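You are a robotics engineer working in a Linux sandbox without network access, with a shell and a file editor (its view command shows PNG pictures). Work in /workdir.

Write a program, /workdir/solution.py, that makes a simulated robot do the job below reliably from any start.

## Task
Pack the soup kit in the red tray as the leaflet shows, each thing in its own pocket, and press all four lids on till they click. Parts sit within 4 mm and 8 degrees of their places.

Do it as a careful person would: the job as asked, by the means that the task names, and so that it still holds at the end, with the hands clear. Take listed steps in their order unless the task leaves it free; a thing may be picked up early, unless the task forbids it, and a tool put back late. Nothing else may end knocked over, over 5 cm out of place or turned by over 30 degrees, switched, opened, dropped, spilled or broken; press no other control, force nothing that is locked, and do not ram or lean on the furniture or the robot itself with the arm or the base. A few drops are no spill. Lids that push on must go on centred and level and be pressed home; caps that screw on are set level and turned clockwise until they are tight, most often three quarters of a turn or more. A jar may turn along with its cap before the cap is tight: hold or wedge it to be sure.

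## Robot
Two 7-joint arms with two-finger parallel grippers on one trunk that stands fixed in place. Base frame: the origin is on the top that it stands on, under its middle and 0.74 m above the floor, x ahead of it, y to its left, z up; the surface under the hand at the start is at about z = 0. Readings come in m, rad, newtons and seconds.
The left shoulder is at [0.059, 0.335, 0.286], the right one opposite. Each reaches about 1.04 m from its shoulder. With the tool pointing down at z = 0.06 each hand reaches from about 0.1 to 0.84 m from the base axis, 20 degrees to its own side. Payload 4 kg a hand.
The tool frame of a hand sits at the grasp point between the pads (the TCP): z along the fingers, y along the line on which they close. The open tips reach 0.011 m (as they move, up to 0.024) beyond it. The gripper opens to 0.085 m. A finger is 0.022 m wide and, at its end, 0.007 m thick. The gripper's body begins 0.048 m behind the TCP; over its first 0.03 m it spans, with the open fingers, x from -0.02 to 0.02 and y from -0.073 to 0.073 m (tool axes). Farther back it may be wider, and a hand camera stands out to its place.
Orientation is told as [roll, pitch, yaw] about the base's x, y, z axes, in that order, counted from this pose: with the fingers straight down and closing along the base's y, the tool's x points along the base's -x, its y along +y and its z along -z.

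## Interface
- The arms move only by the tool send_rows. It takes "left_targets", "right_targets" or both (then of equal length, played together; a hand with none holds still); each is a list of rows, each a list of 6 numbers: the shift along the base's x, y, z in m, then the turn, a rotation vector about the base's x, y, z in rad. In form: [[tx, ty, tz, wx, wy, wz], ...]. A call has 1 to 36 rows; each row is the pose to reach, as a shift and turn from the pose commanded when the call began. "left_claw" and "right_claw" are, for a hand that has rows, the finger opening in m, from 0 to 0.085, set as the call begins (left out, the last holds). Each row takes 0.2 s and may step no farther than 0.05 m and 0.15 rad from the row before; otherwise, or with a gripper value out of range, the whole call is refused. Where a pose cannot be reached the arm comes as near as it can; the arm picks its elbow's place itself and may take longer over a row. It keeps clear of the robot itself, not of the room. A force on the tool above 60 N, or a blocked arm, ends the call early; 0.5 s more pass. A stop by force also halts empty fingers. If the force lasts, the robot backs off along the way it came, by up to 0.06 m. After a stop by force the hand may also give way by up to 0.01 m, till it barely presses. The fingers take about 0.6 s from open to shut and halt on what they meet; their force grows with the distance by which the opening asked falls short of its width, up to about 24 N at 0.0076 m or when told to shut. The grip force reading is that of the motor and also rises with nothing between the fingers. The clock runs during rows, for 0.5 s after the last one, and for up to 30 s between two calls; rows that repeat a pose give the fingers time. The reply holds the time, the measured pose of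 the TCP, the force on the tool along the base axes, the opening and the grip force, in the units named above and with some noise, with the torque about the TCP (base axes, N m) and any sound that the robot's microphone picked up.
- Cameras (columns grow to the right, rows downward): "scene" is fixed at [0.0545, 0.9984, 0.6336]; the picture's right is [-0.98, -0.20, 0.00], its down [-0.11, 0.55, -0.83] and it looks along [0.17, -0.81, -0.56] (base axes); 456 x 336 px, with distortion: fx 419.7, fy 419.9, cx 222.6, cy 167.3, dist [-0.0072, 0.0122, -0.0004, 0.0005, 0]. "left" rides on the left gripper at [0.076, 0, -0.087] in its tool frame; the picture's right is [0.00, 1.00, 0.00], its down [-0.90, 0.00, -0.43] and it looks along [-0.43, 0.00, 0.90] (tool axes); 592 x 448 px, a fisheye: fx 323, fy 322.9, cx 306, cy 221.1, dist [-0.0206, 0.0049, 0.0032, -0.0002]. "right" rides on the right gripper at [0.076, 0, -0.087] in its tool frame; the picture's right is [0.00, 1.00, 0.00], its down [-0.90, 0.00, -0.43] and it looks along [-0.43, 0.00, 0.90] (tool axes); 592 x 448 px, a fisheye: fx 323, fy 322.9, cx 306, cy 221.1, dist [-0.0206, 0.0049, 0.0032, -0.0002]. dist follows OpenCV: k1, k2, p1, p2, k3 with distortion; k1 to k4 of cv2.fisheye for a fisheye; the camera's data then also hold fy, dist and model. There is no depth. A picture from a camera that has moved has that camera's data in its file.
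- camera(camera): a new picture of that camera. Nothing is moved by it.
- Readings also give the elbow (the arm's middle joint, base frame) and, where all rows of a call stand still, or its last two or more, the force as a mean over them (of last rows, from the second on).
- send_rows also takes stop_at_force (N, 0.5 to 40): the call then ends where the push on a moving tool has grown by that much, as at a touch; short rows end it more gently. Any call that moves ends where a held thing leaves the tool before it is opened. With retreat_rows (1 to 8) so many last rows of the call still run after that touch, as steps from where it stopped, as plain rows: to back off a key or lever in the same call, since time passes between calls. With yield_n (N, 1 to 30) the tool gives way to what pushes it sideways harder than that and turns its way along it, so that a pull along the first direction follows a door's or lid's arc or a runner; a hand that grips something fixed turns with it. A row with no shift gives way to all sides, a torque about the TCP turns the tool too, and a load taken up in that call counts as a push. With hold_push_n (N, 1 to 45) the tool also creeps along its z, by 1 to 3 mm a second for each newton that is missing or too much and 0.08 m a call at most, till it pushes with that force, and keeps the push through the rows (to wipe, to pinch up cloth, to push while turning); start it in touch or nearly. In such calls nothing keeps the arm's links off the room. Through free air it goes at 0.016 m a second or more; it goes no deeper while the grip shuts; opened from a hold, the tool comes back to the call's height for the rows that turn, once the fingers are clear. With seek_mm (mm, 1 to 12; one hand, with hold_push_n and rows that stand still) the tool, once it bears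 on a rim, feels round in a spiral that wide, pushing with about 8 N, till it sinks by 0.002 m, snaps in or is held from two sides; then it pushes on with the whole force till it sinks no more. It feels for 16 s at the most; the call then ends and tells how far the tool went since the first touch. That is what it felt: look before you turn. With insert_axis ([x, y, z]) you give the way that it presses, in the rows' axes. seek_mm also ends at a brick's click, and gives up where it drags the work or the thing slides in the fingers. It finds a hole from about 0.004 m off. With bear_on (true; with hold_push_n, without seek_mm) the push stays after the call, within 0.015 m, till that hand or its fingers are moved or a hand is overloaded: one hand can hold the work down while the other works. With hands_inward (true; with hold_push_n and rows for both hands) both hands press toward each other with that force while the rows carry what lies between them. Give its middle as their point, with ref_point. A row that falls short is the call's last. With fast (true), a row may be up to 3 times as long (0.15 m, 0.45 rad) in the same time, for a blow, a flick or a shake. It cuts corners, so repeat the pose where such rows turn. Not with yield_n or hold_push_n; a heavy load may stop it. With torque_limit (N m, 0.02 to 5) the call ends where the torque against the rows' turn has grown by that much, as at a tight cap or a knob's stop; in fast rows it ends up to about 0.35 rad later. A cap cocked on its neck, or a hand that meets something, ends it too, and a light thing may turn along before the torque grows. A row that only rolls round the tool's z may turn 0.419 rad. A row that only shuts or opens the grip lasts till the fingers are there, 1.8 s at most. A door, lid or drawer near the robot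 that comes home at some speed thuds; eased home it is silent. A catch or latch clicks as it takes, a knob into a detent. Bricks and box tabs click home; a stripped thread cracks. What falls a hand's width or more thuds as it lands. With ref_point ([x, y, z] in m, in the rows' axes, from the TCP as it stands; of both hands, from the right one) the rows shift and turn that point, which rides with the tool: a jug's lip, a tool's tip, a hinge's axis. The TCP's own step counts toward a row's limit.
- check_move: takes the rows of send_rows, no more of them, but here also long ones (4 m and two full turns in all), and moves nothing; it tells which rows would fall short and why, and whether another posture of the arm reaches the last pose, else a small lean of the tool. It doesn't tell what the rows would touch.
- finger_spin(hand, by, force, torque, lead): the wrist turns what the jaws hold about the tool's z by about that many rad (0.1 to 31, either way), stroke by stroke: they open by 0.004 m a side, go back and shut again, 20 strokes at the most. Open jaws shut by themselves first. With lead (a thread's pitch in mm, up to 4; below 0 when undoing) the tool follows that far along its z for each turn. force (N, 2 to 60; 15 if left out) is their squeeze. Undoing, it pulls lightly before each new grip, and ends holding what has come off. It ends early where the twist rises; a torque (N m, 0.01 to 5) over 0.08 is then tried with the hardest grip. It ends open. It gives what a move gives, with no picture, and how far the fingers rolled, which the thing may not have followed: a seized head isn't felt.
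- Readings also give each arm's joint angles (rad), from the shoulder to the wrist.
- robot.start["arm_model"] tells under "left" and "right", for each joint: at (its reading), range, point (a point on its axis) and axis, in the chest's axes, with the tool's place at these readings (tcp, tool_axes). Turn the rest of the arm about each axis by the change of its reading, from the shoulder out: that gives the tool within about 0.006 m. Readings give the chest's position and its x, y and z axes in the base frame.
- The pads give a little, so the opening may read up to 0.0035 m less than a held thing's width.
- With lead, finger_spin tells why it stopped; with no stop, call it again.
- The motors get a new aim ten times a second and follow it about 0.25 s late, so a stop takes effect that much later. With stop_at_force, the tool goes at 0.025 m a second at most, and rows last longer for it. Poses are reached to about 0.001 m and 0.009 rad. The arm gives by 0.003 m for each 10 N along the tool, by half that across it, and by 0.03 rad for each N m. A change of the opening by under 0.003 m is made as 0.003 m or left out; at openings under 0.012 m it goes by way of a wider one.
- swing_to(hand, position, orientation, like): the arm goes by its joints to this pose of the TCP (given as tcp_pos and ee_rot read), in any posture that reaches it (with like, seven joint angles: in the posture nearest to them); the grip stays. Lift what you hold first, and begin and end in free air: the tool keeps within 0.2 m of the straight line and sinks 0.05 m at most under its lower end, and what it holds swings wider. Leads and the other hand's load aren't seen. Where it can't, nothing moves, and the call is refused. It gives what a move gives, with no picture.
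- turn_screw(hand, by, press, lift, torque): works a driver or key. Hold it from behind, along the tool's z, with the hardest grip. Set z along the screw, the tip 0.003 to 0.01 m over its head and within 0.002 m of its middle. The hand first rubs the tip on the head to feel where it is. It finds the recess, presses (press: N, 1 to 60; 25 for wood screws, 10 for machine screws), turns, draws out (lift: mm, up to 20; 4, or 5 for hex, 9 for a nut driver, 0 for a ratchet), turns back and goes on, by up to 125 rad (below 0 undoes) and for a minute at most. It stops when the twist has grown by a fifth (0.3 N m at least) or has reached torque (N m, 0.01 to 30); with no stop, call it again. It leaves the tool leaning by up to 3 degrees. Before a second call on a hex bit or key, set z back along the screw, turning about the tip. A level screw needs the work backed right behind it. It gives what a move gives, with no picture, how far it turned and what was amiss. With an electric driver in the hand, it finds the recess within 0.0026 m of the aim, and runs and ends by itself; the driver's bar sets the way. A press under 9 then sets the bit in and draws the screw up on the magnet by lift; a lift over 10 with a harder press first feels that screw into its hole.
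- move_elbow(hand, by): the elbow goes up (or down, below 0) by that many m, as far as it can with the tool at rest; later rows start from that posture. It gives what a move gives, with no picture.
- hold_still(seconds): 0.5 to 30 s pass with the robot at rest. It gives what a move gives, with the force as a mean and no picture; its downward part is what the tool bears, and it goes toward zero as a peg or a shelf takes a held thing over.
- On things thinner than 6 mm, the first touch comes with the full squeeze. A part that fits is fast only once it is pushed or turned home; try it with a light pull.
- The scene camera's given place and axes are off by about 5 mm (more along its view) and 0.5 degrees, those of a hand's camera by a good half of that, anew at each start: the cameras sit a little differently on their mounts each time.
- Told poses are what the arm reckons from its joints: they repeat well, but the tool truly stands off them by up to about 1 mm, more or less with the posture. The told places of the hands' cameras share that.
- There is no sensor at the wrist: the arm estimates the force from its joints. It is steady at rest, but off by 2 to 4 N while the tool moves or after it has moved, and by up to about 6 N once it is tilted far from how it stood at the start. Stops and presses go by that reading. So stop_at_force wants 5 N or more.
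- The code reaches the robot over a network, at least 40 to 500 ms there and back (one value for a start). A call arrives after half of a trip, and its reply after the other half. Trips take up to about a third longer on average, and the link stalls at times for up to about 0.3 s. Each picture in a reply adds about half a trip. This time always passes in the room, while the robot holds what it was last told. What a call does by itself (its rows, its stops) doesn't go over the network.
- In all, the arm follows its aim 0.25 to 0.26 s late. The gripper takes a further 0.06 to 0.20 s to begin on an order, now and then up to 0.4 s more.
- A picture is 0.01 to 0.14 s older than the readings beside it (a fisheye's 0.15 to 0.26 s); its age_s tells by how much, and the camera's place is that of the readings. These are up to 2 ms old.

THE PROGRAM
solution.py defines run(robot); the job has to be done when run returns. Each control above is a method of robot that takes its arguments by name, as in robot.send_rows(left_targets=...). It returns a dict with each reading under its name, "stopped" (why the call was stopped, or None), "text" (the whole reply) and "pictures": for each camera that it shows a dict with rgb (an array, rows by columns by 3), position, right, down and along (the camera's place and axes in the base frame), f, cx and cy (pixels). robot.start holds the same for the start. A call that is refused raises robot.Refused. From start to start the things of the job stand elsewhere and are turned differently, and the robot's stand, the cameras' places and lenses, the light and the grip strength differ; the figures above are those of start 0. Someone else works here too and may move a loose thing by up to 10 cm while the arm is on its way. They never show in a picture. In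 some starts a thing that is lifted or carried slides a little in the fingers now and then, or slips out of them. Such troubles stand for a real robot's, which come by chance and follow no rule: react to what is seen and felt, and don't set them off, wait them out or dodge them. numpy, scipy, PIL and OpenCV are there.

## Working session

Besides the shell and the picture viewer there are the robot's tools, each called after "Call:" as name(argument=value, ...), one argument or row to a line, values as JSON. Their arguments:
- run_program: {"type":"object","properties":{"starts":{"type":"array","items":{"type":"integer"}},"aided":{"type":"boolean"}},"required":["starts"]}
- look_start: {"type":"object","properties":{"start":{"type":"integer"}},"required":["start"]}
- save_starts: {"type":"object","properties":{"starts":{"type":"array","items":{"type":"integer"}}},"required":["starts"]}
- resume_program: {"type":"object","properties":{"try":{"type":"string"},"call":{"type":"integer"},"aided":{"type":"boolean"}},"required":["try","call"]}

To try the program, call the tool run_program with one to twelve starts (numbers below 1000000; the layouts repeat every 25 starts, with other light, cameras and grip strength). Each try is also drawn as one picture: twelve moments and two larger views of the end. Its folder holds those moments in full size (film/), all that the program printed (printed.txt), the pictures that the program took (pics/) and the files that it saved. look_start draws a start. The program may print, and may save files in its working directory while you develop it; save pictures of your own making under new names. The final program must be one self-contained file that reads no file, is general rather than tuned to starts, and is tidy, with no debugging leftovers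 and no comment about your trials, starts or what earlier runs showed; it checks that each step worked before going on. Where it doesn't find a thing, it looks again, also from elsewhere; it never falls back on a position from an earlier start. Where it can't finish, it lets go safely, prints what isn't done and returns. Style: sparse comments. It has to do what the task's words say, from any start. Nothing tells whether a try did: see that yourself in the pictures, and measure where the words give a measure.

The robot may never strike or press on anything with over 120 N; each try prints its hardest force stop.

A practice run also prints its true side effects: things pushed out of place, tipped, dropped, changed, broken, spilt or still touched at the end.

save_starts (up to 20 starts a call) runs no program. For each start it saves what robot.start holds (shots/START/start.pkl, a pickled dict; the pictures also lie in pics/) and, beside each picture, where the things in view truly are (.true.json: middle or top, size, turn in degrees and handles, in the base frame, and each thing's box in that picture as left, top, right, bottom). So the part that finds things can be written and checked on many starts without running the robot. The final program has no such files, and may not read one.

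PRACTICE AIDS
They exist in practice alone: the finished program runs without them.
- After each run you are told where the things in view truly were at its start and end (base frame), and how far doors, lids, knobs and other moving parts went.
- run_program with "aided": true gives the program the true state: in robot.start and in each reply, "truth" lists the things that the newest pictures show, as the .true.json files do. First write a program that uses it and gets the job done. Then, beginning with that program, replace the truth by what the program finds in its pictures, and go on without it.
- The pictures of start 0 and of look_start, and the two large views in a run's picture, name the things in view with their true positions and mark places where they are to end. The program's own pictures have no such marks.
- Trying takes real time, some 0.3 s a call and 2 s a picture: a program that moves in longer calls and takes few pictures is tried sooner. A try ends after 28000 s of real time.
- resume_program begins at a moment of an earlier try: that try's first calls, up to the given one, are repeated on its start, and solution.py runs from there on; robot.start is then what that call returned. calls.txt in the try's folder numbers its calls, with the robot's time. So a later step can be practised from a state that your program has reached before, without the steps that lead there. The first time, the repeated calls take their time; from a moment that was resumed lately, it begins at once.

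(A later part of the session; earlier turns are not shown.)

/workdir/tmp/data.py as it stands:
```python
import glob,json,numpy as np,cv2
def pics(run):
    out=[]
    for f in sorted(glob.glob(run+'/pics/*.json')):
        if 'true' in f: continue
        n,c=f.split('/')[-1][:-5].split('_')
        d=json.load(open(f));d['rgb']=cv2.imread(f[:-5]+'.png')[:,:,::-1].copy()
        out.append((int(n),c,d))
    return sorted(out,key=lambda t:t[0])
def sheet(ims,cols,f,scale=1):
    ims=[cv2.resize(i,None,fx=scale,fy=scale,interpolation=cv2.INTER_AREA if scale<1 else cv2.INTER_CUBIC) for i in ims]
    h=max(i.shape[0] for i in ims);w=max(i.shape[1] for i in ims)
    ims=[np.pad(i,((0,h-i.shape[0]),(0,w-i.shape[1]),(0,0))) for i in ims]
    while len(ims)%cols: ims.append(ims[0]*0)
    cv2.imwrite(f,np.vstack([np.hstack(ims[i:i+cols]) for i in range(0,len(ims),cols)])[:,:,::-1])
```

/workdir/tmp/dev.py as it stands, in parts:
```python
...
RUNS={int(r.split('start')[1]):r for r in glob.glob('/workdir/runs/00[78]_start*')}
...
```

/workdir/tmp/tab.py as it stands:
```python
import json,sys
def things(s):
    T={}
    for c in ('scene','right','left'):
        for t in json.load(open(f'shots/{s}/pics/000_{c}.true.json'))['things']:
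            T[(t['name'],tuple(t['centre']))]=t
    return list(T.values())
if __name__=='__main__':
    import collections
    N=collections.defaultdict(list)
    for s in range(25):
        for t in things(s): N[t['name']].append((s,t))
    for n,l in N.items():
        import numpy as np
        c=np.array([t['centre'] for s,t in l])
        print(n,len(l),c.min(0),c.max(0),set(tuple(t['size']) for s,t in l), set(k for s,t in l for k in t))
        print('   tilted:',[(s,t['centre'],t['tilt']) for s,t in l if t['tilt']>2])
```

```bash
cd /workdir && ls && ls src tmp runs && cat src/a_base.py
```

```text
pics
runs
shots
solution.py
src
start0
tmp
runs:
002_start1
004_start0
005_start3
006_start3
007_start0
007_start8
008_start10
008_start17
008_start18
008_start2
008_start21
008_start22
008_start5
008_start9

src:
a_base.py

tmp:
_S.py
a.py
b.py
ba.py
cam.py
data.py
dev.py
lib0.py
lib1.py
m0.png
m2.png
m3.png
mont.py
mont2.py
tab.py
tr.py
x3.npy
"""Packs the soup kit into the red tray in the leaflet's order and presses the four lids on."""
from dataclasses import dataclass, field, replace
from functools import lru_cache

import cv2
import numpy as np
from scipy.ndimage import map_coordinates, maximum_filter
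from scipy.optimize import least_squares
from scipy.spatial.transform import Rotation

PI = np.pi
UP = np.array([0.0, 0.0, 1.0])
DOWN_TOOL = np.diag([-1.0, 1.0, -1.0])


def turn(vector):
    return Rotation.from_rotvec(vector).as_matrix()


def yawed(angle):
    return turn(np.multiply.outer(angle, UP))


def pitched(angle):
    return turn(np.multiply.outer(angle, [0.0, 1.0, 0.0]))


def tool_axes(yaw, pitch=0.0):
    return yawed(yaw) @ pitched(pitch) @ DOWN_TOOL


def unit(v):
    return v / (np.linalg.norm(v, axis=-1, keepdims=True) + 1e-12)


def wrap(angle, period=2 * PI):
    return (angle + period / 2) % period - period / 2


def heading(axes):
    return np.arctan2(axes[..., 1, 0], axes[..., 0, 0])


def ring(count):
    a = np.arange(count) * 2 * PI / count
    return np.c_[np.cos(a), np.sin(a), np.zeros(count)]


# ---------------------------------------------------------------- the gripper

CAMERA_AT = np.array([0.076, 0.0, -0.087])


def tip_reach(opening):
    return min(0.024, np.sqrt(0.05715 ** 2 - (opening / 2 - 0.0049) ** 2) - 0.032)


def box_points(lo, hi, step):
    axes = [np.linspace(a, b, int(np.ceil((b - a) / step)) + 1) for a, b in zip(lo, hi)]
    p = np.stack(np.meshgrid(*axes), -1).reshape(-1, 3)
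    return p[(np.isclose(p, lo) | np.isclose(p, hi)).any(1)]


@lru_cache(None)
def finger_parts(opening_mm):
    """Surface points of the fingers' parts, in the tool frame."""
    half, tip = opening_mm / 2000, tip_reach(opening_mm / 1000)

    def link(a, b):
        ends = np.linspace([0, *a], [0, *b], 7)
        return (ends[:, None] + box_points([-0.019, -0.006, -0.006], [0.019, 0.006, 0.006], 0.013)).reshape(-1, 3)

    parts = [box_points([-0.011, half, tip - 0.038], [0.011, half + 0.0075, tip], 0.0045),
             box_points([-0.0075, half + 0.0075, tip - 0.042], [0.0075, half + 0.014, tip - 0.006], 0.004),
             link((half + 0.007, tip - 0.046), (0.013, -0.078)),
             link((half + 0.026, tip - 0.052), (0.060 + half * 0.15, tip - 0.099))]
    return parts + [p * [1, -1, 1] for p in parts]


PALM = box_points([-0.02, -0.04, -0.095], [0.02, 0.04, -0.048], 0.014)
BODY = np.vstack([PALM,
                  box_points([-0.057, -0.026, -0.116], [-0.03, 0.026, -0.074], 0.014),
                  box_points([0.06, -0.022, -0.115], [0.1, 0.022, -0.078], 0.014),
                  box_points([0.04, -0.046, -0.162], [0.09, 0.046, -0.138], 0.024),
                  *[ring(16) * 0.042 - UP * z for z in np.arange(0.095, 0.36, 0.035)]])


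# ---------------------------------------------------------------- pictures

MAT_COLOUR = np.array([85.0, 120.0, 96.0])


def sample(image, uv):
    flat = uv.reshape(-1, 2).astype(np.float32)
    rows = np.resize(flat, (-(-len(flat) // 1024), 1024, 2))
    out = cv2.remap(image, rows, None, cv2.INTER_LINEAR).reshape(-1, *image.shape[2:])
    return out[:len(flat)].reshape(uv.shape[:-1] + image.shape[2:])


def tones(rgb):
    """Brightness, red against green and yellow against blue, on a log scale."""
    r, g, b = np.moveaxis(np.log(rgb + 25), -1, 0)
    return np.stack([(r + g + b) / 3, r - g, (r + g) / 2 - b], -1)


class View:
    """A hand camera's picture, white-balanced on the mat, with the fingers masked out."""

    def __init__(self, picture, hand):
        self.hand, self.tcp, self.tool = hand, hand.pos, hand.axes
        self.told_pos = np.array(picture["position"], float)
        self.told_axes = Rotation.from_matrix([picture[k] for k in ("right", "down", "along")]).as_matrix()
        self.focal = np.array([picture["f"], picture["fy"]])
        self.centre = np.array([picture["cx"], picture["cy"]])
        self.dist = np.r_[np.array(picture["dist"])[3::-1], 1.0]
        self.mount(hand.mount)

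        rgb = cv2.GaussianBlur(picture["rgb"].astype(np.float32), (0, 0), 0.8)
        for green in (1.2, 1.33):
            r, g, b = np.moveaxis(rgb * hand.gain, 2, 0)
            mat = rgb[(g > green * r) & (g > 1.1 * b) & (b > 0.8 * r) & (g > 45)]
            if len(mat) > 6000:
                hand.gain = MAT_COLOUR / np.median(mat, 0)
        self.rgb = rgb * hand.gain.astype(np.float32)
        self.redness = self.rgb[..., 0] - 1.6 * self.rgb[..., 1]
        soft = cv2.GaussianBlur(tones(self.rgb), (0, 0), 0.6)
        self.slope = [cv2.Sobel(soft, cv2.CV_32F, *d, scale=1 / 8) for d in ((1, 0), (0, 1))]

        hidden = np.zeros(rgb.shape[:2], np.uint8)
        for part in finger_parts(round(hand.opening * 1000)) + [PALM]:
            uv = self.project(self.tcp + part @ self.tool.T)
            cv2.fillConvexPoly(hidden, cv2.convexHull(uv.astype(np.int32)), 1)
        v, u = np.indices(hidden.shape)
        hidden[np.hypot(u - self.centre[0], v - self.centre[1]) > 325] = 1
        hidden[[0, -1]] = hidden[:, [0, -1]] = 1
        self.free = 1 - cv2.dilate(hidden, np.ones((7, 7))).astype(np.float32)

    def mount(self, error):
        self.pos = self.told_pos + error[:3] @ self.told_axes
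        self.axes = turn(error[3:6]) @ self.told_axes

    def project(self, points):
        q = (points - self.pos) @ self.axes.T
        r = np.hypot(q[..., 0], q[..., 1]) + 1e-9
        angle = np.arctan2(r, q[..., 2])
        return q[..., :2] * (angle * np.polyval(self.dist, angle ** 2) / r)[..., None] * self.focal + self.centre

    def across(self, points, tangents):
        """Pixels of edge points, and the edges' normals in the picture."""
        uv = self.project(points)
        t = unit(self.project(points + 0.0005 * tangents) - uv)
        return uv, np.stack([-t[..., 1], t[..., 0]], -1)

    def colours(self, points):
        uv = self.project(points)
        return sample(self.rgb, uv), sample(self.free, uv) > 0.99


class Grid:
    """A level raster over the work area."""

    def __init__(self, lo, hi, step):
        self.lo, self.step = np.array(lo, float), step
        self.xy = np.stack(np.meshgrid(*[np.arange(a, b, step) for a, b in zip(lo, hi)], indexing="ij"), -1)

    def at(self, z):
        return np.dstack([self.xy, np.broadcast_to(z, self.xy.shape[:2])])

    def mosaic(self, views, z):
        """Mean colours at height z, steep near views counting most, and where any view reaches."""
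        points = self.at(z)
        total, weight = np.zeros(points.shape), np.zeros(points.shape[:2])
        for view in views:
            rgb, free = view.colours(points)
            ray = view.pos - points
            w = free * unit(ray)[..., 2] ** 10 / ray[..., 2] ** 2
            total += rgb * w[..., None]
            weight += w
        return (total / (weight[..., None] + 1e-9)).astype(np.float32), weight > 0.1

    def patches(self, mask):
        count, labels = cv2.connectedComponents(mask.astype(np.uint8))
        return [self.xy[labels == k] for k in range(1, count)]


AREA = Grid((0.02, -0.45), (0.72, 0.85), 0.002)


def rectangle(xy):
    """Middle, heading of the short side, and (short, long) size of the smallest rectangle round points."""
    middle, size, degrees = cv2.minAreaRect((xy * 1000).astype(np.float32))
    yaw = np.radians(degrees) + (PI / 2 if size[0] > size[1] else 0)
    return np.array(middle) / 1000, wrap(yaw, PI), np.sort(size) / 1000


def opened(mask, size):
    return cv2.morphologyEx(mask.astype(np.uint8), cv2.MORPH_OPEN, cv2.getStructuringElement(cv2.MORPH_ELLIPSE, (size, size)))


def closed(mask, size):
    return cv2.morphologyEx(mask.astype(np.uint8), cv2.MORPH_CLOSE, cv2.getStructuringElement(cv2.MORPH_ELLIPSE, (size, size)))


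# ---------------------------------------------------------------- the tray

MAT_TOP = 0.010
FLOOR, POCKET_TOP, RIM = MAT_TOP + 0.003, MAT_TOP + 0.011, MAT_TOP + 0.041
TRAY_HALF = np.array([0.085, 0.110])
WALL = 0.002


def placed(local, pose):
    return local @ yawed(pose[2]).T + [pose[0], pose[1], 0.0]


def tray_outline(view, pose, span):
    """Finds the tray's outline near where pose puts it: (tray points, pixels, normals, share found)."""
    eye = (view.pos - [pose[0], pose[1], 0]) @ yawed(pose[2])
    local, tangents = [], []
    for out in ring(4).round():
        along = np.cross(UP, out)
        reach, length = abs(out[:2]) @ TRAY_HALF, abs(along[:2]) @ TRAY_HALF - 0.008
        if abs(eye @ out - reach) > 0.004:
            z = RIM if eye @ out < reach else MAT_TOP
            local.append(out * reach + UP * z + np.linspace(-length, length, 50)[:, None] * along)
            tangents.append(np.tile(along, (50, 1)))
    local, tangents = np.vstack(local), np.vstack(tangents) @ yawed(pose[2]).T
    uv, normal = view.across(placed(local, pose), -tangents)
    normal = -normal * np.sign(((view.project(placed(local * [0.99, 0.99, 1], pose)) - uv) * normal).sum(1))[:, None]
    steps = np.arange(-span, span + 0.1, 0.25)
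    line = uv[:, None] + steps[:, None] * normal[:, None]
    profile = sample(view.redness, line)
    fall = profile[:, :-4] - profile[:, 4:]
    peak = fall.argmax(1)
    w = np.clip(fall - fall.max(1, keepdims=True) / 2, 0, None) * (abs(np.arange(fall.shape[1]) - peak[:, None]) < 12)
    offset = w @ steps[2:-2] / (w.sum(1) + 1e-9)
    free = sample(view.free, line).min(1) > 0.99
    found = free & (profile[:, 0] > 10) & (profile[:, -1] < -30)
    return local[found], (uv + offset[:, None] * normal)[found], normal[found], found.sum() / max(free.sum(), 40)


def fit_tray(views, pose, calibrate=False):
    """Refines the tray's pose, and with calibrate the mount of the views' camera. None if it isn't there."""
    x = np.r_[pose, views[0].hand.mount]
    free = len(x) if calibrate else 3

    def misses(head):
        full = np.r_[head, x[free:]]
        out = [(full - start)[:3] * 60, full[3:9] * 100, full[9:] * 2]
        for view, (local, uv, normal, _) in zip(views, outlines):
            view.mount(full[3:])
            out.append(((view.project(placed(local, full[:3])) - uv) * normal).sum(1) + full[9])
        return np.concatenate(out)

    start = x.copy()
    for span in (22, 12, 6, 5):
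        outlines = [tray_outline(view, x[:3], span) for view in views]
        x[:free] = least_squares(misses, x[:free], loss="soft_l1", f_scale=0.3, x_scale=0.001).x
        miss = misses(x[:free])[10:]
    if max(o[3] for o in outlines) < 0.5 or np.median(abs(miss)) > 0.6:
        return None
    views[0].hand.mount = x[3:]
    return x[:3]


def find_tray(views):
    rgb, seen = AREA.mosaic(views, RIM - 0.015)
    for xy in AREA.patches(opened(closed(seen & (rgb[..., 0] > 1.9 * rgb[..., 1]), 5), 9)):
        middle, yaw, size = rectangle(xy)
        if (abs(size - 2 * TRAY_HALF) < 0.035).all() and len(xy) * AREA.step ** 2 > 0.82 * size.prod():
            return np.r_[middle, yaw]
    return None
```

```bash
cd /workdir && cat tmp/dev.py && cat tmp/lib1.py && cat solution.py | tail -60; nproc; free -g
```

```text
import sys,glob,types,numpy as np,cv2
sys.path.insert(0,'/workdir/tmp')
from data import pics,sheet
from tab import things as truth
def source(): return ''.join(open(f).read()+'\n\n' for f in sorted(glob.glob('/workdir/src/[a-y]_*.py'))).rstrip()+'\n'
S=types.ModuleType('S');sys.modules['S']=S
open('/workdir/tmp/_S.py','w').write(source())
exec(compile(source(),'/workdir/tmp/_S.py','exec'),S.__dict__)
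CAMAX=np.array([[0,1,0],[-0.9028,0,-0.43],[-0.43,0,0.9028]])
class FakeHand:
    def __init__(s,n): s.name=n;s.mount=np.zeros(7);s.gain=np.ones(3);s.opening=0.085
    def view(s,d,opening=0.085):
        A=np.array([d['right'],d['down'],d['along']]);s.axes=A.T@CAMAX;s.pos=np.array(d['position'])-s.axes@S.CAMERA_AT;s.opening=opening
        return S.View(d,s)
RUNS={int(r.split('start')[1]):r for r in glob.glob('/workdir/runs/00[78]_start*')}
def survey(s):
    H={n:FakeHand(n) for n in ('left','right')}
    V=[H[c].view(d) for n,c,d in pics(RUNS[s]) if n]
    t0=S.find_tray(V)
    T=[]
    for n,idx in (('right',(2,3,4,5,6)),('left',(10,11,12,13))):
        T.append(S.fit_tray([V[i] for i in idx],t0,True))
    for v in V: v.mount(v.hand.mount)
    return V,H,t0,T
def u8(a): return np.clip(a,0,255).astype('u1')
def top(a): return np.ascontiguousarray(a[::-1,::-1])
import numpy as np, cv2, pickle
from scipy.spatial.transform import Rotation as Rot
R0=np.diag([-1.,1,-1])
CAM=np.array([0.076,0,-0.087])
def Rz(a): return Rot.from_euler('z',a).as_matrix()
def Ry(a): return Rot.from_euler('y',a).as_matrix()
def ori(yaw,pitch=0,roll=0): return Rot.from_euler('xyz',[roll,pitch,yaw]).as_matrix()@R0
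def ik(side,p,R):
    s=1 if side=='left' else -1
    w=p-R[:,2]*0.3095-np.array([0.06,0.33*s,0.2858])
    az=np.arctan2(w[1],w[0]);r=np.hypot(w[0],w[1]);d=np.linalg.norm(w);a,b=0.4208,0.3143
    j4=np.arccos(np.clip((d*d-a*a-b*b)/(2*a*b),-1,1));j2=np.arctan2(r,w[2])-np.arctan2(b*np.sin(j4),a+b*np.cos(j4))
    M=(Rz(az)@Ry(j2+j4)).T@R@Rz(np.pi)
    e=Rot.from_matrix(M).as_euler('ZYZ')
    if abs(e[0])>np.pi/2: e=np.array([e[0]+np.pi,-e[1],e[2]+np.pi])
    e=(e+np.pi)%(2*np.pi)-np.pi
    return [float(v) for v in (-s*az,j2,0,j4,s*e[0],e[1],s*e[2])]
class Arm:
    def __init__(s,robot,name):
        s.r=robot;s.n=name;s.sync(robot.start)
    def sync(s,d):
        s.d=d;s.p=np.array(d[s.n+'_tcp_pos']);s.R=ori(*d[s.n+'_ee_rot'][::-1]);s.F=np.array(d[s.n+'_force']);s.q=d[s.n+'_joint angles'];s.w=d[s.n+'_opening'];return d
    def go(s,p,R=None,claw=None,step=0.04,hold=1,**kw):
        p=np.array(p,float);R=s.R if R is None else R
        d=p-s.p;w=Rot.from_matrix(R@s.R.T).as_rotvec()
        n=int(max(1,np.ceil(np.linalg.norm(d)/step),np.ceil(np.linalg.norm(w)/0.14)))
        rows=[list(map(float,np.r_[d,w]*min(1,(i+1)/n))) for i in range(n+hold)]
        a={s.n+'_targets':rows}
        if claw is not None:a[s.n+'_claw']=claw
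        return s.sync(s.r.send_rows(**a,**kw))
    def swing(s,p,R):
        p=np.array(p,float);q=ik(s.n,p,R);t=s.d['t']
        try:
            s.sync(s.r.swing_to(hand=s.n,position=list(map(float,p)),orientation=list(map(float,Rot.from_matrix(R@R0).as_euler('xyz'))),like=q))
            print('swing',np.round(q,2),np.round(np.array(s.q)-q,2),((s.p-p)*1000).round(1),round(s.d['t']-t,1),s.d['stopped'])
        except s.r.Refused as e: print('refused',np.round(q,2),e)
    def shot(s,tag,cam=None):
        c=s.r.camera(camera=cam or s.n); c['state']={k:v for k,v in s.d.items() if k!='pictures'}
        pickle.dump(c,open(tag+'.pkl','wb'))
    def view(s,tgt,dist,R,tag,up=0.0,swing=False):
        al=np.array([-np.sin(0.444-up),0,np.cos(0.444-up)])
        p=np.array(tgt)-R@al*dist-R@CAM
        if swing: s.swing(p,R)
        s.go(p,R,hold=2); s.shot(tag)
    if abs(e[0])>np.pi/2: e=np.array([e[0]+np.pi,-e[1],e[2]+np.pi])
    e=(e+np.pi)%(2*np.pi)-np.pi
    return [float(v) for v in (-s*az,j2,0,j4,s*e[0],e[1],s*e[2])]
class Arm:
    def __init__(s,robot,name):
        s.r=robot;s.n=name;s.sync(robot.start)
    def sync(s,d):
        s.d=d;s.p=np.array(d[s.n+'_tcp_pos']);s.R=ori(*d[s.n+'_ee_rot'][::-1]);s.F=np.array(d[s.n+'_force']);s.q=d[s.n+'_joint angles'];s.w=d[s.n+'_opening'];return d
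    def go(s,p,R=None,claw=None,step=0.04,hold=1,**kw):
        p=np.array(p,float);R=s.R if R is None else R
        d=p-s.p;w=Rot.from_matrix(R@s.R.T).as_rotvec()
        n=int(max(1,np.ceil(np.linalg.norm(d)/step),np.ceil(np.linalg.norm(w)/0.14)))
        rows=[list(map(float,np.r_[d,w]*min(1,(i+1)/n))) for i in range(n+hold)]
        a={s.n+'_targets':rows}
        if claw is not None:a[s.n+'_claw']=claw
        return s.sync(s.r.send_rows(**a,**kw))
    def swing(s,p,R):
        p=np.array(p,float);q=ik(s.n,p,R);t=s.d['t']
        try:
            s.sync(s.r.swing_to(hand=s.n,position=list(map(float,p)),orientation=list(map(float,Rot.from_matrix(R@R0).as_euler('xyz'))),like=q))
            print('swing',np.round(q,2),np.round(np.array(s.q)-q,2),((s.p-p)*1000).round(1),round(s.d['t']-t,1),s.d['stopped'])
        except s.r.Refused as e: print('refused',np.round(q,2),e)
    def shot(s,tag,cam=None):
        c=s.r.camera(camera=cam or s.n); c['state']={k:v for k,v in s.d.items() if k!='pictures'}
        pickle.dump(c,open(tag+'.pkl','wb'))
    def view(s,tgt,dist,R,tag,up=0.0,swing=False):
        al=np.array([-np.sin(0.444-up),0,np.cos(0.444-up)])
        p=np.array(tgt)-R@al*dist-R@CAM
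        if swing: s.swing(p,R)
        s.go(p,R,hold=2); s.shot(tag)
def run(robot):
    R=Arm(robot,'right');L=Arm(robot,'left')
    def look(A,c,yaw,pitch):
        M=ori(yaw,pitch);p=np.array(c)-M@CAM;q=ik(A.n,p,M)
        try:
            A.sync(robot.swing_to(hand=A.n,position=list(map(float,p)),orientation=list(map(float,Rot.from_matrix(M@R0).as_euler('xyz'))),like=q))
        except robot.Refused as e: print('refused',c,np.round(q,2),e)
        robot.hold_still(seconds=0.5)
        robot.camera(camera=A.n)
    h=np.pi/2
    im=robot.start['pictures']['right']
    rgb=im['rgb'].astype(float);m=((rgb[...,0]>2*rgb[...,1])&(rgb[...,0]>50)).astype('u1')
    n,lab,st,ce=cv2.connectedComponentsWithStats(m);k=1+st[1:,4].argmax()
    ty=im['position'][1]+(ce[k][0]-306)/323*(im['position'][2]-0.03)
    look(L,[0.33,0.60,0.40],-h,0.0)
    look(R,[0.27,-0.20,0.34],-h,0.25)
    look(R,[0.24,0.08,0.34],-h,0.25)
    look(R,[0.38,ty+0.03,0.26],-h,0.2)
    look(R,[0.39,ty,0.30],-2*h,0.2)
    look(R,[0.38,ty-0.03,0.26],-3*h,0.2)
    look(R,[0.24,0.15,0.34],-3*h,0.25)
    look(R,[0.27,-0.10,0.34],-3*h,0.25)
    look(R,[0.42,-0.32,0.40],-2*h,0.0)
    look(L,[0.33,0.45,0.34],-h,0.25)
    look(L,[0.35,0.25,0.34],-h,0.25)
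    look(L,[0.38,ty+0.03,0.26],-h,0.2)
    look(L,[0.39,ty,0.30],-2*h,0.2)
    look(L,[0.38,ty-0.03,0.26],-3*h,0.2)
    look(L,[0.35,0.32,0.34],-3*h,0.25)
    look(L,[0.33,0.52,0.34],-3*h,0.25)
2
               total        used        free      shared  buff/cache   available
Mem:               3           0           3           0           0           3
Swap:              0           0           0
```

View /workdir/start0/pics/000_scene.png

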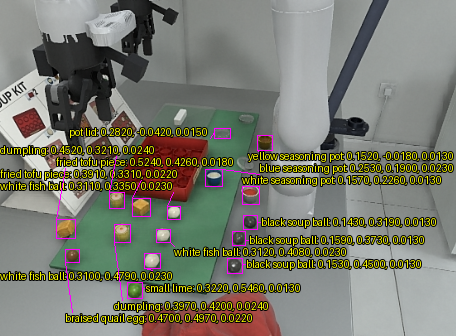

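View /workdir/start0/pics/000_right.png

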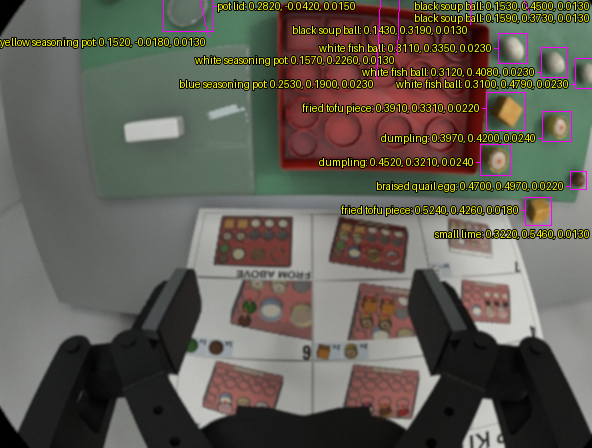

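```bash
cd /workdir && cat tmp/data.py tmp/tab.py; ls runs/005_start3 runs/006_start3 runs/008_start2 pics; cat shots/0/pics/*right*.true.json | head -60
```

```text
import glob,json,numpy as np,cv2
def pics(run):
    out=[]
    for f in sorted(glob.glob(run+'/pics/*.json')):
        if 'true' in f: continue
        n,c=f.split('/')[-1][:-5].split('_')
        d=json.load(open(f));d['rgb']=cv2.imread(f[:-5]+'.png')[:,:,::-1].copy()
        out.append((int(n),c,d))
    return sorted(out,key=lambda t:t[0])
def sheet(ims,cols,f,scale=1):
    ims=[cv2.resize(i,None,fx=scale,fy=scale,interpolation=cv2.INTER_AREA if scale<1 else cv2.INTER_CUBIC) for i in ims]
    h=max(i.shape[0] for i in ims);w=max(i.shape[1] for i in ims)
    ims=[np.pad(i,((0,h-i.shape[0]),(0,w-i.shape[1]),(0,0))) for i in ims]
    while len(ims)%cols: ims.append(ims[0]*0)
    cv2.imwrite(f,np.vstack([np.hstack(ims[i:i+cols]) for i in range(0,len(ims),cols)])[:,:,::-1])
import json,sys
def things(s):
    T={}
    for c in ('scene','right','left'):
        for t in json.load(open(f'shots/{s}/pics/000_{c}.true.json'))['things']:
            T[(t['name'],tuple(t['centre']))]=t
    return list(T.values())
if __name__=='__main__':
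    import collections
    N=collections.defaultdict(list)
    for s in range(25):
        for t in things(s): N[t['name']].append((s,t))
    for n,l in N.items():
        import numpy as np
        c=np.array([t['centre'] for s,t in l])
        print(n,len(l),c.min(0),c.max(0),set(tuple(t['size']) for s,t in l), set(k for s,t in l for k in t))
        print('   tilted:',[(s,t['centre'],t['tilt']) for s,t in l if t['tilt']>2])
pics:

runs/005_start3:
c0.pkl
c1.pkl
c2.pkl
c3.pkl
c4.pkl
calls.txt
film
film.png
g0.pkl
g1.pkl
g2.pkl
l0.pkl
l1.pkl
l2.pkl
l3.pkl
l4.pkl
l5.pkl
o0.pkl
pics
printed.txt
r0.pkl
r1.pkl
r10.pkl
r2.pkl
r3.pkl
r4.pkl
r5.pkl
r6.pkl
r7.pkl
r8.pkl
r9.pkl
rl0.pkl
rl1.pkl
rl2.pkl
rl3.pkl
solution.py

runs/006_start3:
calls.txt
film
film.png
g0.pkl
g1.pkl
g2.pkl
g3.pkl
lid0.pkl
lid1.pkl
lid2.pkl
lime0.pkl
lime1.pkl
p0.pkl
p1.pkl
p10.pkl
p11.pkl
p2.pkl
p3.pkl
p4.pkl
p5.pkl
p6.pkl
p7.pkl
p8.pkl
p9.pkl
pics
printed.txt
solution.py

runs/008_start2:
calls.txt
film
film.png
pics
printed.txt
solution.py
{"time_s": 0.0, "things": [{"name": "black soup ball", "centre": [0.153, 0.45, 0.013], "size": [0.028, 0.028, 0.026], "yaw": -70.0, "tilt": 0, "foot_top_z": [0.0, 0.026], "box": [550, -52, 587, -15]}, {"name": "black soup ball", "centre": [0.159, 0.373, 0.013], "size": [0.028, 0.028, 0.026], "yaw": 104.0, "tilt": 0, "foot_top_z": [0.0, 0.026], "box": [510, -67, 548, -32]}, {"name": "black soup ball", "centre": [0.143, 0.319, 0.013], "size": [0.028, 0.028, 0.026], "yaw": 178.0, "tilt": 0, "foot_top_z": [0.0, 0.026], "box": [474, -89, 513, -56]}, {"name": "white fish ball", "centre": [0.311, 0.335, 0.023], "size": [0.028, 0.028, 0.026], "yaw": -89.0, "tilt": 0, "foot_top_z": [0.01, 0.036], "box": [498, 33, 527, 63]}, {"name": "white fish ball", "centre": [0.312, 0.408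, 0.023], "size": [0.028, 0.028, 0.026], "yaw": -78.0, "tilt": 0, "foot_top_z": [0.01, 0.036], "box": [541, 47, 567, 77]}, {"name": "white fish ball", "centre": [0.31, 0.479, 0.023], "size": [0.028, 0.028, 0.026], "yaw": -83.0, "tilt": 0, "foot_top_z": [0.01, 0.036], "box": [575, 58, 600, 88]}, {"name": "fried tofu piece", "centre": [0.391, 0.331, 0.022], "size": [0.03, 0.03, 0.024], "yaw": -115.0, "tilt": 0, "foot_top_z": [0.01, 0.034], "box": [486, 92, 525, 130]}, {"name": "fried tofu piece", "centre": [0.524, 0.426, 0.018], "size": [0.03, 0.03, 0.024], "yaw": 16.0, "tilt": 22, "foot_top_z": [0.0, 0.036], "box": [525, 197, 551, 225]}, {"name": "dumpling", "centre": [0.452, 0.321, 0.024], "size": [0.03, 0.03, 0.028], "yaw": 116.0, "tilt": 0, "foot_top_z": [0.01, 0.038], "box": [480, 144, 510, 175]}, {"name": "dumpling", "centre": [0.397, 0.42, 0.024], "size": [0.03, 0.03, 0.028], "yaw": 89.0, "tilt": 0, "foot_top_z": [0.01, 0.038], "box": [542, 111, 571, 141]}, {"name": "small lime", "centre": [0.322, 0.546, 0.013], "size": [0.028, 0.028, 0.026], "yaw": -177.0, "tilt": 108, "foot_top_z": [-0.007, 0.033], "box": [596, 76, 618, 103]}, {"name": "braised quail egg", "centre": [0.47, 0.497, 0.022], "size": [0.024, 0.024, 0.023], "yaw": 121.0, "tilt": 0, "foot_top_z": [0.01, 0.033], "box": [570, 171, 586, 189]}, {"name": "white seasoning pot", "centre": [0.157, 0.226, 0.013], "size": [0.041, 0.041, 0.026], "yaw": 31.0, "tilt": 0, "foot_top_z": [0.0, 0.026], "box": [401, -106, 457, -60]}, {"name": "yellow seasoning pot", "centre": [0.152, -0.018, 0.013], "size": [0.041, 0.041, 0.026], "yaw": -40.0, "tilt": 0, "foot_top_z": [0.0, 0.026], "box": [183, -112, 236, -70]}, {"name": "blue seasoning pot", "centre": [0.253, 0.19, 0.023], "size": [0.041, 0.041, 0.026], "yaw": -120.0, "tilt":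 0, "foot_top_z": [0.01, 0.036], "box": [380, -45, 430, -1]}, {"name": "pot lid", "centre": [0.282, -0.042, 0.015], "size": [0.046, 0.046, 0.009], "yaw": -69.0, "tilt": 0, "foot_top_z": [0.01, 0.019], "box": [163, -16, 213, 31]}]}
```

```bash
cd /workdir && cat > tmp/a.py <<'E'
from dev import *
P=pics(RUNS[21])
sheet([d['rgb'] for n,c,d in P if n][1:16],4,'tmp/m0.png',0.8)
E
python3 tmp/a.py
```

```text
(no output)
```

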